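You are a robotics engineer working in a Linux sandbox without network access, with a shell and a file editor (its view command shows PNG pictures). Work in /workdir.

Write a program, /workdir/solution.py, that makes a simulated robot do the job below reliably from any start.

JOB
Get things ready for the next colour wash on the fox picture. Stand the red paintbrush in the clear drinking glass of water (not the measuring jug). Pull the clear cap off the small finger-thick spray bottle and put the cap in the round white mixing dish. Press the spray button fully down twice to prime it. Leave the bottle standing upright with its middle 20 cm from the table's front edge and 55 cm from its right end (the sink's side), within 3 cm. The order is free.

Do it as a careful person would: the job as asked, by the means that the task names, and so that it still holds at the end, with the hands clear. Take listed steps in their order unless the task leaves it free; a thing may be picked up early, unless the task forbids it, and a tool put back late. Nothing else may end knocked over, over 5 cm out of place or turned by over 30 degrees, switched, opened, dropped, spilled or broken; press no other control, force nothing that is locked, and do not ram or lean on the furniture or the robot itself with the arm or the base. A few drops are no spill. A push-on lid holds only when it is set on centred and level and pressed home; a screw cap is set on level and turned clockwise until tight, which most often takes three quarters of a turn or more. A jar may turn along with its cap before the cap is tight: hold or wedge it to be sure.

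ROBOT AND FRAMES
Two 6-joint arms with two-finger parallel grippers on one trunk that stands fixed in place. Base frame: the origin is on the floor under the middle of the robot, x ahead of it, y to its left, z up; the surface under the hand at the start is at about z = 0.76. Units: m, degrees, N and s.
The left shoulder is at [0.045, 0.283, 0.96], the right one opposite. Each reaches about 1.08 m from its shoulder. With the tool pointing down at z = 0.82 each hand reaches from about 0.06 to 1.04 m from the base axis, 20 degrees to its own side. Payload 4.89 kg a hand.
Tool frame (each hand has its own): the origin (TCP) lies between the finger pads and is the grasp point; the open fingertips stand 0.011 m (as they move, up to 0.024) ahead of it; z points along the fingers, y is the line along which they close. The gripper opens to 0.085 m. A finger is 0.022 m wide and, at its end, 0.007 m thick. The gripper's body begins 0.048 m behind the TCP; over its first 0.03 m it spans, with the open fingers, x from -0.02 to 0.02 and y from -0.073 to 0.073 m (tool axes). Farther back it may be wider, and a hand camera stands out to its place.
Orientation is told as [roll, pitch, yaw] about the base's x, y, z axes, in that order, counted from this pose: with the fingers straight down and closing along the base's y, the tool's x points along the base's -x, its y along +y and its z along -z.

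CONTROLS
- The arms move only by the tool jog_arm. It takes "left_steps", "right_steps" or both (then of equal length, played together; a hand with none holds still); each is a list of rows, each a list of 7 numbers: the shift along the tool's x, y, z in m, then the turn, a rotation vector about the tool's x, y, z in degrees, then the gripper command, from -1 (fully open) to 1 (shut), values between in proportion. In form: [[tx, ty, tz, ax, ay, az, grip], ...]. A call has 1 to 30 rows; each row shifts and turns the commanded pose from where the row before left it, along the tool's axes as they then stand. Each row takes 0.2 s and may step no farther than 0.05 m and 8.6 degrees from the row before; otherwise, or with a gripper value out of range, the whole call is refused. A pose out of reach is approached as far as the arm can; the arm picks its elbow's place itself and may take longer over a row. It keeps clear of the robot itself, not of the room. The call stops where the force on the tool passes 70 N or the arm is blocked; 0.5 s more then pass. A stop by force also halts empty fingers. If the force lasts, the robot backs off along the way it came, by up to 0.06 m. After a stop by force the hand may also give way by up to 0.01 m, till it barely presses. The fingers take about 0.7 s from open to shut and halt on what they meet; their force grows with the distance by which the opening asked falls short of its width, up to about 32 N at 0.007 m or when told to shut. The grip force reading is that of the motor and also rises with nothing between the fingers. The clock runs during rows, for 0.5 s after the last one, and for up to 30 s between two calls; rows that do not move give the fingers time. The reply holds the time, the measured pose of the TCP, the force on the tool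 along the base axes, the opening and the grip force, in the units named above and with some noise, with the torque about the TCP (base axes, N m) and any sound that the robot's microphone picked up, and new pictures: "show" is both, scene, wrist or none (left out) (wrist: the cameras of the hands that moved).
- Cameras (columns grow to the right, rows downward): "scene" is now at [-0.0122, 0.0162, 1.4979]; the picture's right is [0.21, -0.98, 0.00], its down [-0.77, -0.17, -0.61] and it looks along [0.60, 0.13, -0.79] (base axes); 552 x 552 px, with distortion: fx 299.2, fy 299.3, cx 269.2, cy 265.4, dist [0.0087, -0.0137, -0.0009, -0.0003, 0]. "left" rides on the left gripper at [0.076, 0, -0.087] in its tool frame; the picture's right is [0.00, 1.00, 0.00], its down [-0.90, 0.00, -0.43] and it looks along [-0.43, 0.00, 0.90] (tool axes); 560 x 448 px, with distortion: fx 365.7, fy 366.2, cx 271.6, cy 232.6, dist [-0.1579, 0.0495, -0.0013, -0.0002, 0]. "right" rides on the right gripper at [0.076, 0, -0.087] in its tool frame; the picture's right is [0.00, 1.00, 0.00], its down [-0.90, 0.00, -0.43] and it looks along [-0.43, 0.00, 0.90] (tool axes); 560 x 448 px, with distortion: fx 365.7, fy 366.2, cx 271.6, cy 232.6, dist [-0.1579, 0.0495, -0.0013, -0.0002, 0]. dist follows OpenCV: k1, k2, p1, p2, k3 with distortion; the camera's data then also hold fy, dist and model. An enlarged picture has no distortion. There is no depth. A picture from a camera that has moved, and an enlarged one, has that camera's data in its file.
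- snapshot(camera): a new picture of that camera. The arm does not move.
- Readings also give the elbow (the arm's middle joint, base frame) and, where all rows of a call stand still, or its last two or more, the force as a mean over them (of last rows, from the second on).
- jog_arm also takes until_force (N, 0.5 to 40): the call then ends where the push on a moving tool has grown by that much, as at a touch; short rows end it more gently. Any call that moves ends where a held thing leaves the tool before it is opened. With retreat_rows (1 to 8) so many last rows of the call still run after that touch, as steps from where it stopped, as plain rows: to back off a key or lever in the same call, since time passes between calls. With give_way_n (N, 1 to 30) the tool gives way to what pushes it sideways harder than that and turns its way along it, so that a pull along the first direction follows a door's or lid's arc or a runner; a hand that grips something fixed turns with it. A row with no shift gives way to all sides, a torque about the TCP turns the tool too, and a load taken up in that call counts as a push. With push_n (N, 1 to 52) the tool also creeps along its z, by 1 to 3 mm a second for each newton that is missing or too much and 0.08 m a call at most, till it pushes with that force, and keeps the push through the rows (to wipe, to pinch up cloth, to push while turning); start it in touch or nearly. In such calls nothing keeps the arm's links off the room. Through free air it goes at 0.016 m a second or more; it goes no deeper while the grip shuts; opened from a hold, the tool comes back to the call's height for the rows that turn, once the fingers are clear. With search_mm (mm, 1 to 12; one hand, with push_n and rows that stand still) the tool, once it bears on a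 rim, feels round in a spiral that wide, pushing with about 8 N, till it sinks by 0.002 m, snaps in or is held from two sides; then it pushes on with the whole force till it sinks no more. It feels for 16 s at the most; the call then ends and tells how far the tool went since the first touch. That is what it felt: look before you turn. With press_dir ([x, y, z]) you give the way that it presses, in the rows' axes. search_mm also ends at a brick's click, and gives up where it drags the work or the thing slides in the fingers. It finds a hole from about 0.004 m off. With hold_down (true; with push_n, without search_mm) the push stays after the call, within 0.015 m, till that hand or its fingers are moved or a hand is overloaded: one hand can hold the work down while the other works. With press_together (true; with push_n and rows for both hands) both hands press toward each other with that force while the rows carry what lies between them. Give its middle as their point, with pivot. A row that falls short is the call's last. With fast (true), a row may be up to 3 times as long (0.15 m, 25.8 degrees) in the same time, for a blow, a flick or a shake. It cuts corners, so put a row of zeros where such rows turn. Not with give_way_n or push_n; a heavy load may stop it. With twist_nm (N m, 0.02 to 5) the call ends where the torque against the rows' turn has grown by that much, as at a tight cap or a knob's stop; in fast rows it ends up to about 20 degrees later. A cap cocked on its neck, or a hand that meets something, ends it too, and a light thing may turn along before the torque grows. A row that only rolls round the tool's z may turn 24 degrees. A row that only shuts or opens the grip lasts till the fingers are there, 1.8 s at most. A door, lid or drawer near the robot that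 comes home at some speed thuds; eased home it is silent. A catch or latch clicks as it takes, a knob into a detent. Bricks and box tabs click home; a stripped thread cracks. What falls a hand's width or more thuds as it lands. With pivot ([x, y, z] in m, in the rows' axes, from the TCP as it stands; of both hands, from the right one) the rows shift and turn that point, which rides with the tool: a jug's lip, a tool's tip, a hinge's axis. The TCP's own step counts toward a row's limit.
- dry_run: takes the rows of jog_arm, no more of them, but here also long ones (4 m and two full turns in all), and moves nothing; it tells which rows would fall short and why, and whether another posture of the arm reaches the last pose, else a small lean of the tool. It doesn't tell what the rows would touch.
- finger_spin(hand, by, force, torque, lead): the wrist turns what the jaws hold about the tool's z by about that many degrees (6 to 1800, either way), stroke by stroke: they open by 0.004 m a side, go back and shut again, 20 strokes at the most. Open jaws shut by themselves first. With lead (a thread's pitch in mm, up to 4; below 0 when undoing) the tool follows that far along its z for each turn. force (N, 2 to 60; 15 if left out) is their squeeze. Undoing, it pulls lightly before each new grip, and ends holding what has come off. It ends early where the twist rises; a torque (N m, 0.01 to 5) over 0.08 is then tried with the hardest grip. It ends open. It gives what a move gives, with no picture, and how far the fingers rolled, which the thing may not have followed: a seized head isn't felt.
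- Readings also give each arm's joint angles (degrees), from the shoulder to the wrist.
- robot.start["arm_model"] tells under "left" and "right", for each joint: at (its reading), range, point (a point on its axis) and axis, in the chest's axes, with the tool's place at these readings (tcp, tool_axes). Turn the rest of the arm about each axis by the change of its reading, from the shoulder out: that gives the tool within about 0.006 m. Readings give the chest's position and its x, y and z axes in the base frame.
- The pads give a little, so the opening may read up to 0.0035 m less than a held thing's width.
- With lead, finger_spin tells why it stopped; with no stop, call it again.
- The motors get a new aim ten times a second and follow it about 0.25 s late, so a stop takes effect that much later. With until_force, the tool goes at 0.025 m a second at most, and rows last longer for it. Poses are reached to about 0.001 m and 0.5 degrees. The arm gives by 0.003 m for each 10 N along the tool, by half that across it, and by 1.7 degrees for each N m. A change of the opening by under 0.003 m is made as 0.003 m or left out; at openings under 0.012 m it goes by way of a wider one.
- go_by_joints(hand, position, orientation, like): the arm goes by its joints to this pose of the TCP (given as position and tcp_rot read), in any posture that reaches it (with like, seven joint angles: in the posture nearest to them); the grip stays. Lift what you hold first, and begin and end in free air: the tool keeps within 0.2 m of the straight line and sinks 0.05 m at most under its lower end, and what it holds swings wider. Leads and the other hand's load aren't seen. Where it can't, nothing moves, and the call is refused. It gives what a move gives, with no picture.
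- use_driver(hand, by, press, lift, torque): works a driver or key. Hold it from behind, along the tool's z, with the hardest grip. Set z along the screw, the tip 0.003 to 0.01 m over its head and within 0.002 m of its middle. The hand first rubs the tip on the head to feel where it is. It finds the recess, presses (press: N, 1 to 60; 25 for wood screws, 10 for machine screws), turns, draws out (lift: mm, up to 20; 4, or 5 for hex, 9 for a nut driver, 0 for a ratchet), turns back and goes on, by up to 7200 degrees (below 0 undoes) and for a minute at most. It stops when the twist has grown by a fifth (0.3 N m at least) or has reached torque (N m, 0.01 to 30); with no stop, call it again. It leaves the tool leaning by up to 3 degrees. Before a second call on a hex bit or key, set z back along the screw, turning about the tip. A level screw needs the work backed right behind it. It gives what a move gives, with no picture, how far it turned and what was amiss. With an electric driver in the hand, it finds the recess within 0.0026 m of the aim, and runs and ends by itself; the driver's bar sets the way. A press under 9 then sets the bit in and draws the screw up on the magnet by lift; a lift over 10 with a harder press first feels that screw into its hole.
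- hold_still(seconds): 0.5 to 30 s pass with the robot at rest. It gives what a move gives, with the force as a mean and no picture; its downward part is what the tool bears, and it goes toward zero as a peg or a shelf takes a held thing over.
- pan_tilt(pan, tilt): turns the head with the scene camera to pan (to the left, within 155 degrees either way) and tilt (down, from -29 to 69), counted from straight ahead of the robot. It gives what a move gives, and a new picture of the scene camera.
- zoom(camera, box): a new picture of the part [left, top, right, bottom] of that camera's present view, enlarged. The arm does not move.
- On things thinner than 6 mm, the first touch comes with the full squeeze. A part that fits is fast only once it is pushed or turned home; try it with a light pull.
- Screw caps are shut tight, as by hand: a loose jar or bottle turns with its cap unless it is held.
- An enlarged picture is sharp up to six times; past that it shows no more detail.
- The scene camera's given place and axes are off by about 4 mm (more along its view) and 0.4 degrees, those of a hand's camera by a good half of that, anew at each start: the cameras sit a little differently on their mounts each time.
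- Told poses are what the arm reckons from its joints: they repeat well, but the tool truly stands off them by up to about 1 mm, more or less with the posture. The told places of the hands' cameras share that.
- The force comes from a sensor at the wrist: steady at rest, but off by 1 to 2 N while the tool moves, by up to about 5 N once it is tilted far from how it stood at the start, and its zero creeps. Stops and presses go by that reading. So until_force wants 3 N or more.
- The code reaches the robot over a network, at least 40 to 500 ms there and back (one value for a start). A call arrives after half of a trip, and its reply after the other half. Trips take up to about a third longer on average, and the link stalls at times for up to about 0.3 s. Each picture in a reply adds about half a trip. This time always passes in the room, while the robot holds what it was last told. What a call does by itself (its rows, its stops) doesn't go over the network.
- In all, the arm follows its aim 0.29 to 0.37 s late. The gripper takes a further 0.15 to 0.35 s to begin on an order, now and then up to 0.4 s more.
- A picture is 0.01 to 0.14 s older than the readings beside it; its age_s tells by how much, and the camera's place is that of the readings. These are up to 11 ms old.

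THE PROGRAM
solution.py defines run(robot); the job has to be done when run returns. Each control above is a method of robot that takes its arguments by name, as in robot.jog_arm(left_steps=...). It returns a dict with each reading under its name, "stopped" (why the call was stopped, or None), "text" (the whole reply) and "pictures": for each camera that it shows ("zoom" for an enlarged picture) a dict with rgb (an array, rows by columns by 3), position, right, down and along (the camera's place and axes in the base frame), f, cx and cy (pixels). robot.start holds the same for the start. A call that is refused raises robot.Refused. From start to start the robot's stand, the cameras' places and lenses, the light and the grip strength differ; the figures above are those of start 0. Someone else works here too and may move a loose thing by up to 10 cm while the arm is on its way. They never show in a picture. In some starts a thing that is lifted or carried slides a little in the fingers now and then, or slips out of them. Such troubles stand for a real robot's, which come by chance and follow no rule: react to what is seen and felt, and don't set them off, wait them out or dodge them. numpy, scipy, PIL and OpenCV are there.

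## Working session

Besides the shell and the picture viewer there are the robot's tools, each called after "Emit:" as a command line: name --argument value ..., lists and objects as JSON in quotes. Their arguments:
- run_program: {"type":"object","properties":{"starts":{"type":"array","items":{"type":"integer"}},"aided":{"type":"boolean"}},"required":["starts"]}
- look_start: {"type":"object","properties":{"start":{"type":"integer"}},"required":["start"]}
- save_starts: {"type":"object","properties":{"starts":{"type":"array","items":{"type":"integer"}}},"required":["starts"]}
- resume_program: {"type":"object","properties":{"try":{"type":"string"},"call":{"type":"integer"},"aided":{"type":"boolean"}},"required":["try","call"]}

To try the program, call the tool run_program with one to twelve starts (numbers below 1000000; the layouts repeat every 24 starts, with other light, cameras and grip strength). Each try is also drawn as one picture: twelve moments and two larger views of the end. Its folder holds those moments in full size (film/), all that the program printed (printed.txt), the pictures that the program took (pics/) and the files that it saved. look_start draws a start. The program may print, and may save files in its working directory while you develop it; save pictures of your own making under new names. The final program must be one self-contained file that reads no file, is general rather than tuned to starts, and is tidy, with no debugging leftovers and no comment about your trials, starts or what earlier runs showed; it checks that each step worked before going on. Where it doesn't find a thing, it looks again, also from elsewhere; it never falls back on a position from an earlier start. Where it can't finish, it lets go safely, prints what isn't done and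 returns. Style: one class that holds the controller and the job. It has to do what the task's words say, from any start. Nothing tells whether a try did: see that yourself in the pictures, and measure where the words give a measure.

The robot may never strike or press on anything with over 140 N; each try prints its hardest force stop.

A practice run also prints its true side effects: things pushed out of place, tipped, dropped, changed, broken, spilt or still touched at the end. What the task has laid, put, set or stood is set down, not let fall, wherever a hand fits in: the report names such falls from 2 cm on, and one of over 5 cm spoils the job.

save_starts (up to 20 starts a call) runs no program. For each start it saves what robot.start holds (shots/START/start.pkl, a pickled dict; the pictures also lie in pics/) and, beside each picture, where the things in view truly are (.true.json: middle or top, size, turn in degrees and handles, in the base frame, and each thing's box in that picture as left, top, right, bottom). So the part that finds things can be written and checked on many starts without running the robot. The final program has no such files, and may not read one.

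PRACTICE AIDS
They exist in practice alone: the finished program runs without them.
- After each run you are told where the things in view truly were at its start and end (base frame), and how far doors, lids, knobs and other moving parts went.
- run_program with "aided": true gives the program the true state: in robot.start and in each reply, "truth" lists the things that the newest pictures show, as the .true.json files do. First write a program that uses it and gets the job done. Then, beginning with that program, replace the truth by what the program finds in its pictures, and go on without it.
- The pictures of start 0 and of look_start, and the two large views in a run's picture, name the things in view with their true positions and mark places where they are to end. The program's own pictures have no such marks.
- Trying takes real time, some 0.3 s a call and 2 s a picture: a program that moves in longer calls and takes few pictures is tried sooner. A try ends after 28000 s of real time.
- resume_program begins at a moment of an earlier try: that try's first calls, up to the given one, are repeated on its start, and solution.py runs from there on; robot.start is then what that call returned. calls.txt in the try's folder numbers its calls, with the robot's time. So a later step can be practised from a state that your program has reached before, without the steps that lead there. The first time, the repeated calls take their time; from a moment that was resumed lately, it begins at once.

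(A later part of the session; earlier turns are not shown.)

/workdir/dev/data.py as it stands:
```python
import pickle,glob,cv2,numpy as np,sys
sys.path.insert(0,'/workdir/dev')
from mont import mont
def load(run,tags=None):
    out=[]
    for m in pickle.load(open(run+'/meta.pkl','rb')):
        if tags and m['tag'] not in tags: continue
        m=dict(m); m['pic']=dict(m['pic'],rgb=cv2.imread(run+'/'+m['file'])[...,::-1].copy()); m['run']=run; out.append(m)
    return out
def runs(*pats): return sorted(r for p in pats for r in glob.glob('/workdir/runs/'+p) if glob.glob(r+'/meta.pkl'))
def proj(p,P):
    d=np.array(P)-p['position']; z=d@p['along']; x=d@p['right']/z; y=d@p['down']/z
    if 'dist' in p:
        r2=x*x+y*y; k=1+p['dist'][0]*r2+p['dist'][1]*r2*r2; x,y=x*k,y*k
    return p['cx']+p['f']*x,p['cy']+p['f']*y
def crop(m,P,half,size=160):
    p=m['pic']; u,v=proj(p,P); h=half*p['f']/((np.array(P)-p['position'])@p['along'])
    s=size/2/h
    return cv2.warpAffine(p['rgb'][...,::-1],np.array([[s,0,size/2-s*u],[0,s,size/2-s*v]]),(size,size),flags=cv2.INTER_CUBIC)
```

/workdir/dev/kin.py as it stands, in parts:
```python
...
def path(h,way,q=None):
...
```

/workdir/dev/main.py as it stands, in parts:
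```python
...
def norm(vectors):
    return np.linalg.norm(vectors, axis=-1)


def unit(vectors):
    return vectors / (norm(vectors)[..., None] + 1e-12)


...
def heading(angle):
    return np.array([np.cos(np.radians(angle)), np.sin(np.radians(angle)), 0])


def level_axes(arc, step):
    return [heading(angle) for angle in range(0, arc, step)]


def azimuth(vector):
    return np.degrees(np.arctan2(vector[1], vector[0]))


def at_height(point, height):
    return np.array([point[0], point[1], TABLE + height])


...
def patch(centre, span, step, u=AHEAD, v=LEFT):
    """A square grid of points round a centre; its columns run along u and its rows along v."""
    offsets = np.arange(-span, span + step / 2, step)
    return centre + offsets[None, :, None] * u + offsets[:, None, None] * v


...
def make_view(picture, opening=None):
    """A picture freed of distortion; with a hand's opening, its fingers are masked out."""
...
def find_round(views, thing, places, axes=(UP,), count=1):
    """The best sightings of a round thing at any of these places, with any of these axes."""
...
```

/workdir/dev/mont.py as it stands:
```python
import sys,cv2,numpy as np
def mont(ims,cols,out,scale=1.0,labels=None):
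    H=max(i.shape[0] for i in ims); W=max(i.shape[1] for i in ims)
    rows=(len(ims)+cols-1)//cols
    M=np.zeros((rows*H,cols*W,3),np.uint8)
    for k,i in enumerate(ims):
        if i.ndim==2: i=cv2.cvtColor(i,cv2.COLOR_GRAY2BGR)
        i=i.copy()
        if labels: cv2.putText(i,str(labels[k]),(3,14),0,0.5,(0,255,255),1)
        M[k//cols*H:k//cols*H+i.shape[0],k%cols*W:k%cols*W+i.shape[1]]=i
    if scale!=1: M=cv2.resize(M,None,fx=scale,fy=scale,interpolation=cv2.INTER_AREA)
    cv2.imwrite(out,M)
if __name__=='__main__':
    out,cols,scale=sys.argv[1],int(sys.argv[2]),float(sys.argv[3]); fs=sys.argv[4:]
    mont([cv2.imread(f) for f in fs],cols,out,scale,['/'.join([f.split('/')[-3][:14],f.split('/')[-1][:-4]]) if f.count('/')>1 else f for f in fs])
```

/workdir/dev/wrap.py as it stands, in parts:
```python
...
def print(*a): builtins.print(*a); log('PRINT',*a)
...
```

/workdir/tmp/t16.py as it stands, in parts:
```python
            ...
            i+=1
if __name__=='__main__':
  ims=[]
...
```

```bash
cd /workdir; grep -A100 "FAULT bottle" runs/021_start32/log.txt | grep -v "PIC\|park\|look_down" | cut -c1-200; echo; grep -A36 "FAULT bottle" runs/021_start37/log.txt | grep -v "park" | cut -c1-170
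```

```text
PRINT FAULT bottle 15 18
26 t49 r 1 [0.4277, -0.0516, 0.8452] [0.0, -0.2, 90.1] F [0.2, 1.5, -0.4] w 0.0167   move<carry<move_bottle
PRINT Trouble: the spray bottle slipped out of the fingers.
27 t50 r 1 [0.4277, -0.0516, 0.8452] [0.0, -0.2, 90.1] F [0.1, 1.4, -0.4] w 0.0388   jaws<release<clear_hands
28 t52 r 4 [0.4271, -0.0516, 0.9249] [0.0, -0.2, 90.1] F [-0.1, 1.0, -0.3] w 0.0388   release<clear_hands
   SEE find_round spray bottle [(0.36, [0.4702, -0.1136, 0.76], [0.0, 0.0, 1.0])] 0.5s
   SEE find_round  [(0.78, [0.4147, -0.0796, 0.76], [-1.0, 0.0, 0.0])] 8.8s
42 t88 r 6 [0.414, -0.0807, 0.9001] [0.0, -0.1, 90.1] F [0.1, 0.8, 0.3] w 0.0851   move<travel<fetch<move_bottle
43 t90 r 1 [0.414, -0.0807, 0.9] [0.0, -0.2, 90.0] F [0.2, 0.8, 0.3] w 0.0414   jaws<pick<fetch<move_bottle
44 t94 r 13 [0.4142, -0.0807, 0.8296] [0.0, 0.2, 0.1] F [-0.7, 0.7, 0.0] w 0.0414   move<travel<pick<fetch<move_bottle
45 t97 r 12 [0.4141, -0.0802, 0.7818] [0.0, 0.2, 0.2] F [0.7, 1.4, 1.2] w 0.0414  stopped in row 12 (right hand): the force on the t feel<pick<fetch<move_bottle
46 t98 r 1 [0.4141, -0.0804, 0.7861] [0.0, 0.2, 0.2] F [0.4, 0.3, 0.2] w 0.0414   move<pick<fetch<move_bottle
47 t100 r 1 [0.4141, -0.0804, 0.7862] [0.0, 0.2, 0.2] F [0.4, 0.2, 0.2] w 0.0194   jaws<grasp<pick<fetch<move_bottle
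48 t102 r 4 [0.4141, -0.0803, 0.816] [0.0, 0.2, 0.2] F [-0.1, 0.8, -0.4] w 0.0194   move<carry<fetch<move_bottle
49 t105 r 12 [0.4054, -0.3025, 0.8157] [-0.1, 0.0, 89.7] F [0.0, 0.7, -0.3] w 0.0194   move<carry<fetch<move_bottle
50 t108 r 11 [0.4057, -0.3022, 0.7856] [-0.1, 0.0, 89.6] F [-0.7, 1.0, 0.8] w 0.0194  stopped in row 9 (right hand): the force on the to feel<lower<carry<fetch<move_bottle
51 t109 r 1 [0.4057, -0.3022, 0.7856] [-0.1, 0.0, 89.6] F [-0.6, 1.1, 1.2] w 0.041   jaws<release<fetch<move_bottle
52 t111 r 3 [0.4056, -0.302, 0.8261] [-0.1, 0.0, 89.6] F [0.3, 0.9, -0.2] w 0.041   release<fetch<move_bottle
53 t113 r 7 [0.4065, -0.3188, 0.8371] [0.1, -45.1, 89.9] F [0.7, 0.5, 1.2] w 0.041   move<quarter_turn<move_bottle
54 t115 r 6 [0.4067, -0.3188, 0.7866] [-0.4, -45.1, 90.4] F [0.4, 1.4, 0.5] w 0.041   move<quarter_turn<move_bottle
55 t117 r 1 [0.4067, -0.3188, 0.7867] [-0.4, -45.1, 90.4] F [0.2, 1.5, 0.4] w 0.0198   jaws<grasp<quarter_turn<move_bottle
56 t120 r 6 [0.4074, -0.3185, 0.8403] [-0.4, -45.1, 90.4] F [0.0, 1.6, 0.0] w 0.0198   move<quarter_turn<move_bottle
57 t124 r 13 [0.4073, -0.2855, 0.8401] [-0.2, 45.1, 90.0] F [-0.3, 1.0, -1.0] w 0.0167  stopped in row 13 (right hand): the held thing lef move<quarter_turn<move_bottle
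PRINT Trouble: the spray bottle slipped out of the fingers.
58 t125 r 1 [0.4072, -0.2853, 0.84] [-0.1, 45.1, 90.1] F [-0.4, 0.9, -1.1] w 0.0391   jaws<release<clear_hands
59 t127 r 5 [0.4066, -0.2286, 0.8971] [-0.1, 45.1, 90.1] F [0.3, 1.0, -1.4] w 0.0391   release<clear_hands
   SEE find_round spray bottle [(0.4, [0.3108, -0.3545, 0.76], [0.0, 0.0, 1.0])] 0.5s
   SEE find_round  [(0.69, [0.3863, -0.3515, 0.76], [-0.09, -1.0, 0.0])] 9.1s
   SEE find_round spray bottle [(0.38, [0.2733, -0.4215, 0.76], [0.0, 0.0, 1.0])] 0.4s
   SEE find_round  [(0.57, [0.3868, -0.352, 0.76], [-0.09, -1.0, 0.0])] 8.2s
78 t172 r 4 [0.3861, -0.3514, 0.8999] [-0.2, -0.2, 90.2] F [0.3, 0.3, 0.2] w 0.0851   move<travel<fetch<move_bottle
79 t174 r 1 [0.3866, -0.3519, 0.8998] [-0.2, 0.0, 90.2] F [0.1, 0.6, -0.1] w 0.041   jaws<pick<fetch<move_bottle
80 t175 r 2 [0.3863, -0.3521, 0.8295] [0.1, 0.0, 85.0] F [-0.1, 0.1, -0.3] w 0.041   move<travel<pick<fetch<move_bottle
81 t179 r 12 [0.3875, -0.3523, 0.7822] [0.0, 0.0, 85.0] F [-0.6, 0.6, 0.7] w 0.0414  stopped in row 12 (right hand): the force on the t feel<pick<fetch<move_bottle
82 t180 r 1 [0.3862, -0.3523, 0.7861] [0.0, 0.0, 85.0] F [0.4, 0.9, 0.0] w 0.041   move<pick<fetch<move_bottle
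83 t181 r 1 [0.3864, -0.3523, 0.7861] [0.0, 0.0, 85.0] F [0.5, 0.8, 0.0] w 0.0194   jaws<grasp<pick<fetch<move_bottle
84 t183 r 4 [0.3866, -0.3523, 0.8163] [0.0, 0.0, 85.0] F [0.4, 0.5, -1.1] w 0.0194   move<carry<fetch<move_bottle
85 t186 r 6 [0.3654, -0.2512, 0.8158] [0.0, 0.1, 89.7] F [0.1, 0.3, -0.5] w 0.0194   move<carry<fetch<move_bottle
86 t188 r 11 [0.3651, -0.2511, 0.792] [0.0, 0.1, 89.7] F [-0.8, 1.0, 1.9] w 0.0194  stopped in row 7 (right hand): the force on the to feel<lower<carry<fetch<move_bottle
87 t190 r 1 [0.3651, -0.2511, 0.7921] [0.0, 0.1, 89.7] F [-0.4, 0.6, -0.1] w 0.0414   jaws<release<fetch<move_bottle
88 t191 r 3 [0.3657, -0.2511, 0.8326] [-0.1, 0.1, 89.7] F [-0.1, 0.6, -0.2] w 0.0414   release<fetch<move_bottle
89 t194 r 7 [0.3673, -0.2689, 0.8371] [0.0, -45.2, 90.3] F [0.1, -0.3, 0.7] w 0.0414   move<quarter_turn<move_bottle
90 t196 r 6 [0.3673, -0.2692, 0.7869] [0.2, -45.1, 90.3] F [1.3, 0.2, 2.0] w 0.0414   move<quarter_turn<move_bottle
91 t198 r 1 [0.3673, -0.2693, 0.787] [0.1, -45.1, 90.3] F [1.4, 0.4, 1.7] w 0.0194   jaws<grasp<quarter_turn<move_bottle
92 t200 r 6 [0.3669, -0.2693, 0.8404] [0.2, -45.1, 90.3] F [1.1, 0.6, 0.4] w 0.0194   move<quarter_turn<move_bottle
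93 t203 r 13 [0.3667, -0.2347, 0.8407] [-0.3, 44.9, 90.1] F [0.2, 1.0, -1.2] w 0.0194   move<quarter_turn<move_bottle
94 t206 r 9 [0.3678, -0.2353, 0.8208] [-0.3, 44.8, 90.0] F [0.1, 1.0, 0.3] w 0.0194  stopped in row 7 (right hand): the force on the to feel<lower<quarter_turn<move_bottle
95 t207 r 1 [0.3676, -0.2353, 0.8208] [-0.3, 44.8, 90.1] F [-0.2, 0.7, -0.8] w 0.041   jaws<release<quarter_turn<move_bottle
96 t209 r 5 [0.3667, -0.1786, 0.8773] [0.3, 44.8, 90.6] F [-0.4, 1.0, -0.9] w 0.041   release<quarter_turn<move_bottle
   SEE find_round spray bottle [(0.64, [0.3699, -0.2514, 0.76], [0.0, 0.0, 1.0])] 0.4s
   SEE find_round water glass [(0.22, [0.3424, -0.1524, 0.76], [0.0, 0.0, 1.0])] 0.5s
105 t224 r 3 [0.3688, -0.2507, 0.9007] [0.2, 0.1, 90.2] F [0.0, 0.0, 0.5] w 0.0851   move<travel<look<move_bottle
   SEE find_round spray bottle [(0.64, [0.3699, -0.2519, 0.76], [0.0, 0.0, 1.0])] 0.0s
107 t226 r 1 [0.3688, -0.2507, 0.9007] [0.3, 0.1, 90.2] F [0.0, 0.1, 0.5] w 0.0505   jaws<move_bottle
108 t228 r 1 [0.3688, -0.2517, 0.9005] [0.3, 0.1, 90.2] F [0.5, 0.3, 0.6] w 0.0505   move<move_bottle
109 t232 r 16 [0.3687, -0.2518, 0.8201] [0.3, 0.1, 90.2] F [-0.3, 0.3, 0.3] w 0.0505   feel<move_bottle
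110 t233 r 1 [0.3688, -0.2518, 0.8202] [0.2, 0.1, 90.2] F [0.1, 0.0, 0.6] w 0.0198   jaws<grasp<move_bottle
111 t235 r 3 [0.3686, -0.2518, 0.8454] [0.3, 0.1, 90.2] F [-0.2, 0.4, -0.9] w 0.0198   move<carry<move_bottle
112 t238 r 11 [0.4251, -0.0517, 0.8446] [0.4, 0.2, 90.1] F [0.0, 0.0, 0.5] w 0.0194   move<carry<move_bottle
113 t240 r 10 [0.4251, -0.0515, 0.8445] [0.4, 0.2, 90.1] F [0.6, 0.3, 0.4] w 0.0194  stopped in row 2 (right hand): the force on the to feel<lower<carry<move_bottle
114 t241 r 9 [0.4251, -0.0513, 0.8444] [0.4, 0.2, 90.1] F [0.2, -0.2, 0.4] w 0.0194  stopped in row 2 (right hand): the force on the to feel<lower<carry<move_bottle

PRINT FAULT bottle 12 19
26 t52 r 1 [0.4325, -0.103, 0.8457] [-0.3, -0.1, 89.8] F [0.7, -0.1, -0.4] w 0.0167   move<carry<move_bottle
PRINT Trouble: the spray bottle slipped out of the fingers.
27 t54 r 1 [0.4325, -0.103, 0.8458] [-0.3, -0.1, 89.8] F [0.6, 0.0, -0.2] w 0.0387   jaws<release<clear_hands
28 t56 r 5 [0.4326, -0.1031, 0.9254] [0.2, -0.2, 89.8] F [0.6, -0.2, -0.3] w 0.0387   release<clear_hands
31 t62 r 1 [0.4529, -0.5493, 1.1504] [0.2, 0.1, 90.2] F [0.1, 0.6, 0.1] w 0.0387   move<travel<look_down<close_views<locate<bottle_placed
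32 t63 r 1 [0.4501, -0.5502, 1.1504] [0.2, 0.1, 90.2] F [0.4, 0.1, 0.1] w 0.0387   move<travel<look_down<close_views<locate<bottle_placed
33 t65 r 1 [0.4501, -0.5503, 1.1505] [0.2, 0.1, 90.2] F [0.6, 0.0, 0.0] w 0.0853   jaws<look_down<close_views<locate<bottle_placed
34 t69 r 13 [0.3219, -0.0823, 1.0004] [0.1, 0.3, 90.2] F [0.0, 0.0, 0.2] w 0.0853   move<travel<look<look_down<close_views<locate<bottle_placed
35 PIC 12 right look<look_down<close_views<locate<bottle_placed
36 t71 r 4 [0.4423, -0.083, 0.9997] [0.3, 0.1, 90.2] F [0.5, 0.4, 0.2] w 0.0853   move<travel<look<look_down<close_views<locate<bottle_placed
37 PIC 13 right look<look_down<close_views<locate<bottle_placed
   SEE find_round spray bottle [(0.36, [0.4775, -0.1425, 0.76], [0.0, 0.0, 1.0])] 0.4s
   SEE find_round  [(0.62, [0.492, -0.1395, 0.76], [-1.0, 0.0, 0.0])] 5.8s
38 t80 r 1 [0.4422, -0.083, 0.9997] [0.2, 0.1, 90.2] F [0.4, 0.5, 0.0] w 0.0853   move<travel<look_down<close_views<locate<bottle_placed
39 t81 r 2 [0.382, -0.1192, 1.0001] [0.0, 0.0, 90.2] F [0.7, 0.3, 0.0] w 0.0853   move<travel<look<look_down<close_views<locate<bottle_placed
40 PIC 14 right look<look_down<close_views<locate<bottle_placed
41 t84 r 4 [0.5021, -0.119, 0.9993] [0.3, 0.1, 90.2] F [-0.1, 0.1, -0.3] w 0.0853   move<travel<look<look_down<close_views<locate<bottle_placed
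42 PIC 15 right look<look_down<close_views<locate<bottle_placed
   SEE find_round spray bottle [(0.33, [0.525, -0.188, 0.76], [0.0, 0.0, 1.0])] 0.4s
   SEE find_round  [(0.54, [0.513, -0.1335, 0.76], [1.0, 0.09, 0.0])] 8.4s
43 t94 r 1 [0.5019, -0.1191, 0.9994] [0.2, 0.1, 90.2] F [-0.3, 0.2, 0.0] w 0.0853   move<travel<look_down<close_views<free_spot<move_bottle
44 t97 r 8 [0.2895, -0.3316, 0.9999] [0.0, 0.0, 90.2] F [0.2, 0.2, -0.1] w 0.0853   move<travel<look<look_down<close_views<free_spot<move_bottle
45 PIC 16 right look<look_down<close_views<free_spot<move_bottle
46 t100 r 4 [0.4101, -0.3318, 1.0] [0.3, 0.1, 90.2] F [0.2, 0.1, 0.1] w 0.0853   move<travel<look<look_down<close_views<free_spot<move_bottle
47 PIC 17 right look<look_down<close_views<free_spot<move_bottle
48 t103 r 7 [0.5123, -0.1331, 0.9001] [0.3, 0.3, 90.2] F [0.2, 0.0, 0.0] w 0.0853   move<travel<fetch<move_bottle
49 t106 r 1 [0.5123, -0.1335, 0.9002] [0.2, 0.1, 89.8] F [0.1, -0.2, 0.5] w 0.0412   jaws<pick<fetch<move_bottle
50 t109 r 13 [0.5128, -0.1332, 0.8299] [0.1, -0.1, -174.9] F [0.2, 0.0, 0.4] w 0.0412   move<travel<pick<fetch<move_bottle
51 t113 r 12 [0.5124, -0.1329, 0.7825] [0.0, -0.1, -175.0] F [-0.2, 0.1, 1.8] w 0.0412  stopped in row 12 (right hand): the force on the t feel<pick<fetch<move_bottle
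52 t114 r 1 [0.5123, -0.1329, 0.7863] [0.0, 0.0, -175.0] F [0.2, 0.2, -0.4] w 0.0412   move<pick<fetch<move_bottle
53 t116 r 1 [0.5124, -0.133, 0.7864] [0.0, -0.1, -175.0] F [0.2, 0.2, -0.3] w 0.0195   jaws<grasp<pick<fetch<move_bottle
54 t118 r 4 [0.5128, -0.1331, 0.8162] [0.0, -0.1, -175.0] F [0.0, 0.3, -0.4] w 0.0195   move<carry<fetch<move_bottle
55 t122 r 13 [0.3933, -0.3525, 0.8162] [-0.2, 0.2, 90.0] F [0.3, 0.7, -0.1] w 0.0195   move<carry<fetch<move_bottle
56 t125 r 11 [0.3936, -0.3524, 0.7863] [-0.1, 0.2, 90.1] F [0.3, 0.5, 0.8] w 0.0195  stopped in row 9 (right hand): the force on the to feel<lower<carry<fetch<move_bottle
```

```bash
cd /workdir && grep -A200 "^114 " runs/021_start32/log.txt | grep -v "PIC\|park\|look_down\|jaws<pick\|release" | cut -c1-190 | head -70; echo; grep -A50 "^56 t" runs/021_start37/log.txt | grep -v "park\|look_down" | cut -c1-170; cat > tmp/t18.py <<'EOF'
import sys,time,pickle; sys.path.insert(0,'dev')
from data import *
ims=[]
for r,ids in (('runs/021_start37',(12,13,14,15,18,19)),):
    M=pickle.load(open(r+'/meta.pkl','rb'))
    for i in ids:
        m=dict(M[i]); m['pic']=dict(m['pic'],rgb=cv2.imread(r+'/'+m['file'])[...,::-1].copy())
        ims.append(crop(m,M[i]['truth']['small spray bottle']['centre'],0.08,300)); print(M[i]['truth']['small spray bottle']['centre'],M[i]['truth']['spray button']['centre'])
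mont(ims,3,'tmp/m.png',1)
EOF
python3 tmp/t18.py
```

```text
114 t241 r 9 [0.4251, -0.0513, 0.8444] [0.4, 0.2, 90.1] F [0.2, -0.2, 0.4] w 0.0194  stopped in row 2 (right hand): the force on the to feel<lower<carry<move_bottle
115 t242 r 9 [0.4251, -0.0513, 0.8443] [0.4, 0.2, 90.1] F [0.4, 0.2, 0.6] w 0.0194  stopped in row 2 (right hand): the force on the to feel<lower<carry<move_bottle
   SEE find_round spray bottle [(0.37, [0.4694, -0.1134, 0.76], [0.0, 0.0, 1.0])] 0.5s
   SEE find_round  [(0.66, [0.3524, -0.0354, 0.76], [-0.26, 0.97, 0.0])] 9.3s
   SEE find_round spray bottle [(0.29, [0.4234, -0.0839, 0.76], [0.0, 0.0, 1.0])] 0.5s
   SEE find_round  [(0.63, [0.3524, -0.0354, 0.76], [-0.26, 0.97, 0.0])] 9.4s
135 t290 r 7 [0.3512, -0.0354, 0.8998] [-0.2, 0.1, 90.1] F [0.6, 0.4, -0.4] w 0.0851   move<travel<fetch<move_bottle
137 t298 r 22 [0.352, -0.035, 0.8293] [0.1, 0.2, -75.1] F [0.2, 0.4, 0.6] w 0.0422   move<travel<pick<fetch<move_bottle
138 t301 r 12 [0.3523, -0.035, 0.7821] [0.1, 0.2, -74.9] F [0.8, 0.6, 1.6] w 0.0422  stopped in row 12 (right hand): the force on the t feel<pick<fetch<move_bottle
139 t302 r 1 [0.352, -0.0352, 0.7862] [0.2, 0.3, -74.9] F [-0.3, 0.1, -0.4] w 0.0422   move<pick<fetch<move_bottle
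140 t304 r 1 [0.3521, -0.0351, 0.7861] [0.2, 0.3, -75.0] F [-0.6, 0.1, -0.4] w 0.0194   jaws<grasp<pick<fetch<move_bottle
141 t306 r 4 [0.3518, -0.0354, 0.8151] [0.2, -0.1, -75.0] F [0.4, 0.7, -0.8] w 0.0171  stopped in row 4 (right hand): the held thing left move<carry<fetch<move_bottle
PRINT Trouble: the spray bottle slipped out of the fingers.
   SEE find_round spray bottle [(0.3, [0.3928, -0.0789, 0.76], [0.0, 0.0, 1.0])] 0.5s
   SEE find_round  [(0.64, [0.3558, -0.0349, 0.76], [-0.26, 0.97, 0.0])] 9.3s
157 t348 r 7 [0.3569, -0.0352, 0.9] [-0.1, 0.1, 90.0] F [-0.3, 0.5, 0.1] w 0.0851   move<travel<fetch<move_bottle
159 t355 r 23 [0.3568, -0.0354, 0.8311] [-0.1, -0.2, -75.1] F [0.3, 0.5, 0.2] w 0.0414   move<travel<pick<fetch<move_bottle
160 t359 r 12 [0.3571, -0.0354, 0.7821] [-0.1, -0.2, -75.0] F [0.0, 1.0, 0.9] w 0.0414  stopped in row 12 (right hand): the force on the t feel<pick<fetch<move_bottle
161 t360 r 1 [0.357, -0.0354, 0.786] [-0.1, -0.2, -75.0] F [0.4, 0.8, -0.2] w 0.0414   move<pick<fetch<move_bottle
162 t362 r 1 [0.357, -0.0354, 0.7859] [-0.1, -0.2, -75.0] F [0.6, 0.8, -0.3] w 0.0194   jaws<grasp<pick<fetch<move_bottle
163 t364 r 4 [0.357, -0.0354, 0.8152] [-0.1, -0.2, -75.0] F [0.0, 0.3, -0.4] w 0.0194   move<carry<fetch<move_bottle
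164 t370 r 23 [0.4044, -0.2948, 0.8149] [0.1, -0.4, 85.9] F [-0.2, 0.2, 0.2] w 0.016  stopped in row 23 (right hand): the held thing lef move<carry<fetch<move_bottle
PRINT Trouble: the spray bottle slipped out of the fingers.
   SEE find_round spray bottle [(0.38, [0.3109, -0.3573, 0.76], [0.0, 0.0, 1.0])] 0.5s
   SEE find_round  [(0.74, [0.4059, -0.2678, 0.76], [-0.42, -0.91, 0.0])] 9.2s
180 t403 r 4 [0.4057, -0.2678, 0.9001] [0.1, 0.3, 90.0] F [1.1, 0.0, 0.1] w 0.0851   move<travel<fetch<move_bottle
182 t407 r 4 [0.4057, -0.2677, 0.8294] [0.0, 0.1, 65.0] F [0.4, 0.3, -0.4] w 0.0422   move<travel<pick<fetch<move_bottle
183 t410 r 12 [0.4062, -0.2678, 0.782] [0.0, 0.1, 65.1] F [0.7, 0.4, 0.7] w 0.0422  stopped in row 12 (right hand): the force on the t feel<pick<fetch<move_bottle
184 t412 r 1 [0.4059, -0.268, 0.7859] [0.0, 0.1, 65.1] F [0.8, 0.7, -0.4] w 0.0422   move<pick<fetch<move_bottle
185 t413 r 1 [0.4061, -0.2681, 0.7859] [0.0, 0.1, 65.1] F [0.9, 0.6, -0.5] w 0.0194   jaws<grasp<pick<fetch<move_bottle
186 t415 r 4 [0.4058, -0.268, 0.8155] [0.0, 0.1, 65.1] F [0.4, -0.2, -0.8] w 0.0194   move<carry<fetch<move_bottle
187 t417 r 7 [0.3954, -0.3926, 0.8157] [-0.2, -0.2, 89.8] F [-0.1, 0.1, 0.2] w 0.0194   move<carry<fetch<move_bottle
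188 t420 r 11 [0.3956, -0.3923, 0.7853] [-0.2, -0.2, 89.8] F [0.6, 1.3, -0.3] w 0.0194  stopped in row 9 (right hand): the force on the to feel<lower<carry<fetch<move_bottle
191 t425 r 6 [0.3969, -0.4083, 0.8373] [0.0, -44.8, 89.9] F [1.1, 0.0, 0.9] w 0.041   move<quarter_turn<move_bottle
192 t427 r 6 [0.3961, -0.4085, 0.7873] [0.2, -44.8, 89.9] F [1.8, -0.5, 0.9] w 0.041   move<quarter_turn<move_bottle
193 t429 r 1 [0.3961, -0.4085, 0.7875] [0.2, -44.7, 89.9] F [1.2, 0.1, 1.1] w 0.0194   jaws<grasp<quarter_turn<move_bottle
194 t432 r 6 [0.3971, -0.4088, 0.8409] [0.1, -45.1, 89.9] F [1.3, 0.1, 0.3] w 0.0156  stopped in row 6 (right hand): the held thing left move<quarter_turn<move_bottle
PRINT Trouble: the spray bottle slipped out of the fingers.
   SEE find_round spray bottle [(0.41, [0.4221, -0.4853, 0.76], [0.0, 0.0, 1.0])] 0.4s
   SEE find_round  [(0.64, [0.3346, -0.3868, 0.76], [-0.17, -0.98, 0.0])] 8.2s
   SEE find_round spray bottle [(0.33, [0.3136, -0.3818, 0.76], [0.0, 0.0, 1.0])] 0.5s
   SEE find_round  [(0.62, [0.3341, -0.3868, 0.76], [-0.17, -0.98, 0.0])] 9.2s
215 t482 r 5 [0.3339, -0.387, 0.9005] [0.0, 0.0, 89.9] F [0.2, 0.7, -0.1] w 0.0851   move<travel<fetch<move_bottle
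217 t486 r 2 [0.3341, -0.3868, 0.8303] [0.3, -0.1, 80.1] F [-0.3, 0.7, 0.5] w 0.041   move<travel<pick<fetch<move_bottle
218 t489 r 12 [0.3346, -0.3871, 0.7823] [0.2, -0.1, 80.1] F [0.1, 0.5, 1.2] w 0.0414  stopped in row 12 (right hand): the force on the t feel<pick<fetch<move_bottle
219 t490 r 1 [0.3338, -0.387, 0.7861] [-0.4, -0.2, 80.1] F [0.3, 0.4, 0.1] w 0.041   move<pick<fetch<move_bottle
220 t492 r 1 [0.3337, -0.387, 0.7862] [-0.3, -0.2, 80.1] F [0.8, 0.3, 0.4] w 0.0198   jaws<grasp<pick<fetch<move_bottle
221 t494 r 4 [0.3339, -0.3868, 0.8162] [-0.3, -0.2, 80.1] F [0.3, 0.9, -0.3] w 0.0198   move<carry<fetch<move_bottle

56 t125 r 11 [0.3936, -0.3524, 0.7863] [-0.1, 0.2, 90.1] F [0.3, 0.5, 0.8] w 0.0195  stopped in row 9 (right hand): the force on the to feel<lower<carry<fetch<move_bottle
57 t126 r 1 [0.3936, -0.3524, 0.7863] [-0.1, 0.2, 90.1] F [0.3, 0.5, 0.2] w 0.0412   jaws<release<fetch<move_bottle
58 t128 r 2 [0.3932, -0.3524, 0.8267] [-0.2, 0.2, 90.1] F [0.5, 0.3, -0.2] w 0.0412   release<fetch<move_bottle
59 t130 r 7 [0.3938, -0.3709, 0.8372] [-0.3, -45.1, 90.0] F [-0.9, 0.9, -1.8] w 0.0412   move<quarter_turn<move_bottle
60 t133 r 6 [0.3935, -0.3699, 0.7869] [-0.1, -45.2, 89.9] F [-0.7, 0.8, -1.0] w 0.0412   move<quarter_turn<move_bottle
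61 t135 r 1 [0.3935, -0.3699, 0.7869] [-0.1, -45.2, 89.9] F [-0.7, 0.9, -0.8] w 0.0195   jaws<grasp<quarter_turn<move_bottle
62 t137 r 6 [0.3932, -0.3697, 0.8402] [-0.1, -45.2, 89.9] F [-1.2, 0.8, -2.2] w 0.0195   move<quarter_turn<move_bottle
63 t141 r 13 [0.3944, -0.3355, 0.8422] [0.0, 44.6, 89.9] F [-0.4, -0.1, 5.6] w 0.0195   move<quarter_turn<move_bottle
64 t142 r 9 [0.3945, -0.3355, 0.842] [-0.3, 44.7, 89.7] F [0.9, -0.8, 1.2] w 0.0195  stopped in row 2 (right hand): the force on the to feel<lower<quarter_turn<move_bottl
65 t144 r 9 [0.394, -0.3359, 0.8411] [-0.1, 44.6, 89.8] F [1.3, -1.0, 1.4] w 0.0195  stopped in row 2 (right hand): the force on the to feel<lower<quarter_turn<move_bottl
66 t145 r 9 [0.3941, -0.336, 0.8404] [-0.1, 44.6, 89.8] F [0.8, -1.1, 1.7] w 0.0195  stopped in row 3 (right hand): the force on the to feel<lower<quarter_turn<move_bottl
67 t147 r 1 [0.3941, -0.336, 0.8407] [-0.1, 44.6, 89.8] F [1.0, -0.8, 1.7] w 0.0415   jaws<release<quarter_turn<move_bottle
68 t149 r 5 [0.3934, -0.2796, 0.898] [-0.2, 44.6, 89.8] F [1.0, -0.3, 1.2] w 0.0415   release<quarter_turn<move_bottle
   SEE find_round spray bottle [(0.39, [0.42, -0.363, 0.76], [0.0, 0.0, 1.0])] 0.5s
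   SEE find_round  [(0.56, [0.4025, -0.367, 0.76], [-0.17, 0.98, 0.0])] 9.1s
PRINT Trouble: there is no free place on the table.
   SEE find_round spray bottle [(0.34, [0.421, -0.366, 0.76], [0.0, 0.0, 1.0])] 0.5s
   SEE find_round  [(0.58, [0.403, -0.3665, 0.76], [-0.17, 0.98, 0.0])] 9.3s
PRINT Trouble: there is no free place on the table.
   SEE find_round spray bottle [(0.37, [0.2905, -0.415, 0.76], [0.0, 0.0, 1.0])] 0.3s
   SEE find_round  [(0.56, [0.403, -0.367, 0.76], [-0.09, 1.0, 0.0])] 5.0s
[0.494, -0.137, 0.77] [0.452, -0.136, 0.77]
[0.494, -0.137, 0.77] [0.452, -0.136, 0.77]
[0.494, -0.137, 0.77] [0.452, -0.136, 0.77]
[0.494, -0.137, 0.77] [0.452, -0.136, 0.77]
[0.403, -0.369, 0.77] [0.396, -0.327, 0.77]
[0.403, -0.369, 0.77] [0.396, -0.327, 0.77]
```

View /workdir/tmp/m.png

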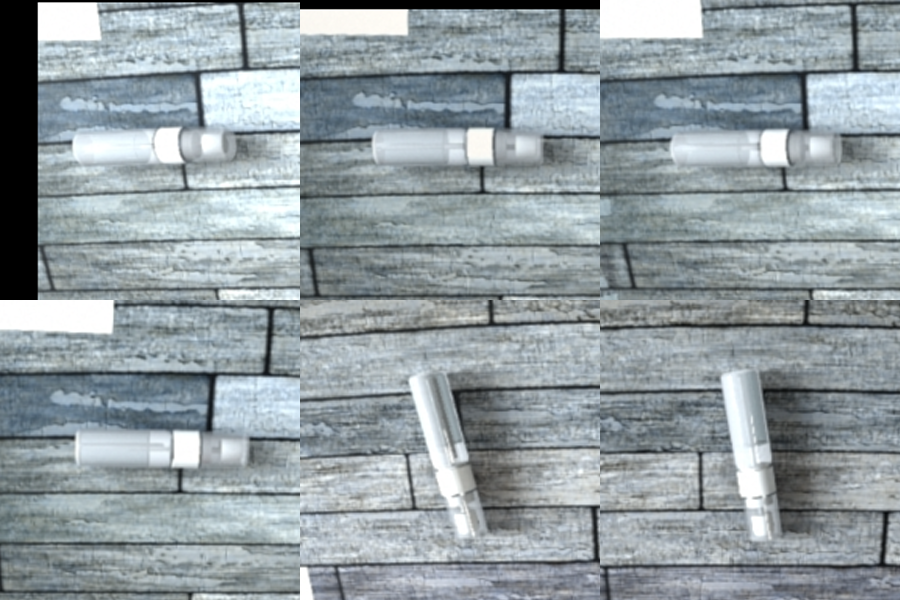

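```bash
cd /workdir && cat > tmp/t19.py <<'EOF'
import sys,time,pickle; sys.path.insert(0,'dev')
from data import *
from main import *
from multiprocessing import Pool
def V(r,m):
    return make_view(dict(m['pic'],rgb=cv2.imread(r+'/'+m['file'])[...,::-1].copy()),m['width'][m['cam']])
def L(rings,sides): return SimpleNamespace(length=0.0865,radius=0.0098,rings=rings,sides=sides)
C=[(0.0098,0.065,70,-1),(0.0098,0.051,70,1)]; F=[(0.0095,0.0,70,0)]; R=0.0098
VAR=[L(C+F,[(R,0.003,0.065)]),
     L(C+F,[(R,0.002,0.022),(R,0.024,0.065)]),
     L(C+F+[(0.0095,0.0895,70,0)],[(R,0.002,0.022),(R,0.024,0.065)]),
     L(C+F+F,[(R,0.002,0.025)]),
     L(C+F+[(0.0095,0.0895,70,0)],[(R,0.002,0.03)]),
     L(C+F+[(0.006,0.0865,70,0)],[(R,0.002,0.03)]),
     L(C+F+[(0.008,0.044,70,0)],[(R,0.002,0.03)]),
     ]
def job(a):
    r,i=a; M=pickle.load(open(r+'/meta.pkl','rb')); vs=[V(r,M[i]),V(r,M[i+1])]
    T=M[i+1]['truth']; c=np.array(T['small spray bottle']['centre']); ax=unit((np.array(T['spray button']['centre'])-c)*[1,1,0]); c=at_height(c+0.005*ax,0); a=azimuth(ax)
    out=[]
    for th in VAR:
        t=find_round(vs,th,patch(c,0.006,0.002),[heading(a+d) for d in(-7.5,-2.5,2.5,7.5)])[0].score
        f=find_round(vs,th,patch(c+0.02*ax,0.024,0.002),[heading(a+180+d) for d in np.arange(-12.5,13,5)])[0].score
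        g=patch(c+[0.06,0,0],0.06,0.002); g=g[norm(g-c)>0.04]
        o=find_round(vs,th,g,level_axes(360,90))[0].score
        out.append((t,f,o))
    return r[-11:],i,np.array(out)
if __name__=='__main__':
    jobs=[]
    for r in runs(*sys.argv[1:]):
        M=pickle.load(open(r+'/meta.pkl','rb')); seen=[]; i=12
        while i<len(M)-1 and len(seen)<9:
            if 'close_views<locate<bottle_placed' in M[i]['tag']:
                p=np.array(M[i+1]['poses']['right'][0]); T=M[i+1]['truth']['small spray bottle']; q=np.r_[p,T['centre']]
                if all(norm(q-x)>0.025 for x in seen) and T['tilt']>45 and norm((p-T['centre'])[:2])<0.1: jobs.append((r,i)); seen.append(q)
                i+=1
            i+=1
    A=[]
    with Pool(2) as p:
        for r,i,o in p.imap(job,jobs): A.append(o); print(r,i,' | '.join('%.2f %.2f %.2f'%tuple(x) for x in o))
    A=np.array(A); print('true min',A[:,:,0].min(0).round(2),'\nrev ratio max',(A[:,:,1]/A[:,:,0]).max(0).round(2),'mean',(A[:,:,1]/A[:,:,0]).mean(0).round(2),'\nother max',A[:,:,2].max(0).round(2))
EOF
time python3 tmp/t19.py '020_start3[24]' '021_*'
```

```text
020_start32 12 0.62 0.43 0.37 | 0.55 0.47 0.42 | 0.52 0.35 0.36 | 0.52 0.30 0.45 | 0.40 0.33 0.43 | 0.47 0.33 0.43 | 0.30 0.30 0.40
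020_start32 15 0.60 0.45 0.36 | 0.58 0.50 0.43 | 0.43 0.38 0.35 | 0.50 0.29 0.37 | 0.39 0.30 0.35 | 0.47 0.31 0.37 | 0.37 0.29 0.34
020_start32 17 0.55 0.45 0.37 | 0.53 0.50 0.43 | 0.46 0.38 0.36 | 0.50 0.38 0.39 | 0.50 0.29 0.34 | 0.41 0.36 0.39 | 0.35 0.34 0.37
020_start32 53 0.58 0.46 0.36 | 0.53 0.52 0.42 | 0.46 0.39 0.35 | 0.48 0.30 0.40 | 0.42 0.30 0.36 | 0.40 0.30 0.41 | 0.34 0.30 0.37
020_start32 86 0.63 0.44 0.44 | 0.59 0.51 0.47 | 0.51 0.38 0.35 | 0.53 0.30 0.43 | 0.50 0.31 0.30 | 0.47 0.29 0.30 | 0.37 0.28 0.33
020_start32 106 0.60 0.44 0.38 | 0.54 0.46 0.40 | 0.52 0.35 0.31 | 0.50 0.32 0.48 | 0.52 0.34 0.45 | 0.53 0.34 0.46 | 0.36 0.37 0.39
020_start34 12 0.65 0.38 0.37 | 0.68 0.39 0.43 | 0.61 0.32 0.37 | 0.64 0.27 0.47 | 0.64 0.25 0.38 | 0.47 0.25 0.39 | 0.43 0.33 0.38
020_start34 14 0.68 0.40 0.41 | 0.63 0.43 0.48 | 0.59 0.33 0.36 | 0.62 0.27 0.69 | 0.60 0.27 0.57 | 0.43 0.27 0.51 | 0.43 0.30 0.54
020_start34 17 0.62 0.39 0.35 | 0.64 0.45 0.43 | 0.62 0.34 0.33 | 0.63 0.28 0.50 | 0.60 0.28 0.45 | 0.42 0.31 0.42 | 0.42 0.29 0.40
020_start34 21 0.65 0.42 0.38 | 0.65 0.47 0.46 | 0.58 0.36 0.35 | 0.61 0.31 0.49 | 0.59 0.29 0.46 | 0.43 0.34 0.39 | 0.43 0.29 0.44
020_start34 37 0.70 0.40 0.32 | 0.70 0.38 0.40 | 0.68 0.32 0.31 | 0.68 0.29 0.50 | 0.69 0.26 0.38 | 0.46 0.28 0.39 | 0.46 0.27 0.38
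020_start34 54 0.65 0.37 0.35 | 0.62 0.36 0.39 | 0.61 0.32 0.30 | 0.65 0.26 0.57 | 0.62 0.28 0.38 | 0.47 0.29 0.36 | 0.42 0.29 0.40
020_start34 104 0.72 0.42 0.36 | 0.71 0.41 0.45 | 0.70 0.33 0.34 | 0.70 0.29 0.65 | 0.71 0.27 0.47 | 0.47 0.29 0.52 | 0.47 0.30 0.42
020_start34 374 0.61 0.40 0.34 | 0.63 0.47 0.43 | 0.56 0.36 0.33 | 0.54 0.29 0.39 | 0.54 0.29 0.33 | 0.41 0.29 0.38 | 0.41 0.29 0.42
020_start34 602 0.66 0.41 0.39 | 0.67 0.44 0.46 | 0.57 0.33 0.35 | 0.64 0.28 0.64 | 0.54 0.28 0.51 | 0.43 0.28 0.49 | 0.43 0.31 0.52
021_start20 14 0.65 0.40 0.43 | 0.70 0.42 0.53 | 0.68 0.42 0.40 | 0.65 0.48 0.44 | 0.64 0.30 0.38 | 0.46 0.30 0.43 | 0.43 0.32 0.39
021_start26 12 0.54 0.42 0.38 | 0.47 0.47 0.39 | 0.47 0.35 0.32 | 0.44 0.42 0.54 | 0.46 0.28 0.43 | 0.44 0.33 0.39 | 0.35 0.28 0.41
021_start26 14 0.55 0.46 0.43 | 0.54 0.44 0.45 | 0.55 0.34 0.39 | 0.52 0.42 0.68 | 0.54 0.29 0.59 | 0.46 0.34 0.57 | 0.36 0.30 0.55
021_start32 12 0.74 0.45 0.37 | 0.78 0.49 0.42 | 0.73 0.37 0.37 | 0.66 0.28 0.45 | 0.69 0.29 0.42 | 0.47 0.29 0.45 | 0.47 0.33 0.43
021_start32 16 0.69 0.33 0.39 | 0.71 0.25 0.48 | 0.51 0.27 0.38 | 0.63 0.21 0.50 | 0.44 0.33 0.51 | 0.44 0.34 0.50 | 0.44 0.31 0.42
021_start32 18 0.57 0.44 0.38 | 0.61 0.39 0.46 | 0.60 0.41 0.38 | 0.51 0.48 0.50 | 0.56 0.46 0.45 | 0.38 0.48 0.46 | 0.38 0.43 0.48
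021_start32 25 0.60 0.40 0.39 | 0.63 0.34 0.42 | 0.56 0.31 0.39 | 0.58 0.40 0.50 | 0.52 0.36 0.50 | 0.50 0.40 0.51 | 0.40 0.39 0.43
021_start32 27 0.60 0.39 0.40 | 0.61 0.33 0.42 | 0.52 0.29 0.40 | 0.62 0.40 0.50 | 0.62 0.35 0.49 | 0.42 0.41 0.50 | 0.38 0.39 0.44
021_start32 35 0.65 0.44 0.44 | 0.68 0.36 0.49 | 0.59 0.39 0.37 | 0.68 0.37 0.53 | 0.56 0.32 0.40 | 0.47 0.37 0.44 | 0.43 0.31 0.37
021_start32 39 0.59 0.43 0.42 | 0.62 0.44 0.42 | 0.61 0.45 0.43 | 0.56 0.48 0.51 | 0.59 0.43 0.48 | 0.42 0.42 0.47 | 0.39 0.38 0.47
021_start34 12 0.70 0.43 0.42 | 0.68 0.42 0.47 | 0.62 0.39 0.36 | 0.64 0.31 0.54 | 0.63 0.29 0.43 | 0.53 0.26 0.42 | 0.43 0.27 0.47
021_start34 14 0.74 0.45 0.47 | 0.75 0.46 0.51 | 0.67 0.39 0.38 | 0.70 0.30 0.54 | 0.64 0.29 0.48 | 0.57 0.28 0.42 | 0.41 0.29 0.46
021_start36 12 0.70 0.40 0.37 | 0.73 0.40 0.40 | 0.68 0.42 0.35 | 0.69 0.37 0.52 | 0.65 0.33 0.41 | 0.64 0.28 0.33 | 0.46 0.28 0.36
021_start36 14 0.77 0.40 0.35 | 0.80 0.40 0.41 | 0.73 0.38 0.35 | 0.75 0.38 0.54 | 0.70 0.29 0.42 | 0.64 0.28 0.34 | 0.50 0.31 0.37
021_start37 12 0.62 0.35 0.37 | 0.66 0.43 0.46 | 0.57 0.36 0.35 | 0.61 0.27 0.37 | 0.52 0.27 0.38 | 0.55 0.27 0.37 | 0.41 0.29 0.35
021_start37 14 0.44 0.29 0.39 | 0.53 0.35 0.46 | 0.54 0.32 0.35 | 0.44 0.25 0.42 | 0.48 0.24 0.38 | 0.42 0.22 0.38 | 0.35 0.32 0.38
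021_start37 18 0.53 0.39 0.39 | 0.63 0.36 0.44 | 0.56 0.31 0.38 | 0.55 0.37 0.52 | 0.53 0.37 0.50 | 0.38 0.38 0.43 | 0.38 0.40 0.45
true min [0.44 0.47 0.43 0.44 0.39 0.38 0.3 ] 
rev ratio max [0.85 1.   0.89 0.96 0.82 1.28 1.15] mean [0.66 0.68 0.62 0.57 0.56 0.7  0.79] 
other max [0.47 0.53 0.43 0.69 0.59 0.57 0.55]
real	1m14.365s
user	2m16.470s
sys	0m1.388s
```

```bash
cd /workdir && cat > tmp/moved.py <<'EOF'
import pickle,glob,numpy as np,sys
for r in sorted(glob.glob('/workdir/runs/'+sys.argv[1])):
    try: M=pickle.load(open(r+'/meta.pkl','rb'))
    except Exception: continue
    first={}; told=set(); busy=set()
    for i,m in enumerate(M):
        if 'move_bottle' in m['tag']: busy_next={'small spray bottle','spray button','spray bottle cap'}
        elif 'pick_brush' in m['tag'] and m['tag'].startswith('look<pick'): busy_next={'red paintbrush'}
        else: busy_next=set()
        for n,t in (m.get('truth') or {}).items():
            c=t.get('centre')
            if c is None or n in busy: continue
            d=np.linalg.norm(np.array(c)-first.setdefault(n,np.array(c)))
            if d>0.008 and n not in told and not (r[14:17]<'016' and ('spray' in n or 'paintbrush' in n)): told.add(n); print(r[14:],i,m['tag'],n,first[n],c)
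        busy|=busy_next
EOF
python3 tmp/moved.py '*' | head -30; grep -B8 -m1 "PRINT Trouble" runs/019_start28/log.txt | cut -c1-200
```

```text
012_start19 28 heldcap mixing dish [ 0.75  -0.42   0.769] [0.742, -0.421, 0.769]
013_start11 29 heldcap mixing dish [ 0.75  -0.42   0.769] [0.765, -0.424, 0.769]
013_start15 29 heldcap mixing dish [ 0.75  -0.42   0.769] [0.761, -0.422, 0.769]
013_start18 29 heldcap mixing dish [ 0.75  -0.37   0.769] [0.775, -0.378, 0.769]
013_start20 29 heldcap mixing dish [ 0.75  -0.37   0.769] [0.769, -0.375, 0.769]
68 t103 l 11 [0.4163, -0.0941, 0.7949] [0.3, -44.9, -90.2] F [-0.7, 1.0, -0.8] w 0.0604   move<hold_bottle<pull_cap<move_cap
69 t105 l 1 [0.4166, -0.0939, 0.795] [0.3, -44.9, -90.2] F [-0.9, 1.2, -0.6] w 0.0196   jaws<hold_bottle<pull_cap<move_cap
70 t106 r 1 [0.4176, -0.0993, 0.9004] [0.1, 0.1, 90.0] F [0.6, 0.4, 0.1] w 0.0499   move<pull_cap<move_cap
71 t109 r 10 [0.4173, -0.0993, 0.8524] [0.1, 0.1, 90.0] F [0.2, 0.3, 0.3] w 0.0499   feel<pull_cap<move_cap
72 t111 r 1 [0.4172, -0.0993, 0.8525] [0.4, 0.1, 90.0] F [-2.3, 0.3, 0.6] w 0.0192   jaws<grasp<pull_cap<move_cap
73 t116 r 19 [0.4175, -0.0995, 0.8885] [0.2, 0.1, 90.0] F [0.0, -0.2, -0.6] w 0.0192 pop  pull_cap<move_cap
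74 t117 r 4 [0.468, -0.1484, 0.8882] [0.2, 0.1, 90.1] F [-0.5, 0.2, -0.1] w 0.0192   move<pull_cap<move_cap
75 t119 r 4 [0.4681, -0.1483, 0.8207] [-0.2, 0.2, 90.0] F [0.1, 0.3, 0.6] w 0.0156  stopped in row 4 (right hand): the held thing left move<move_cap
PRINT Trouble: the cap slipped out of the fingers.
```

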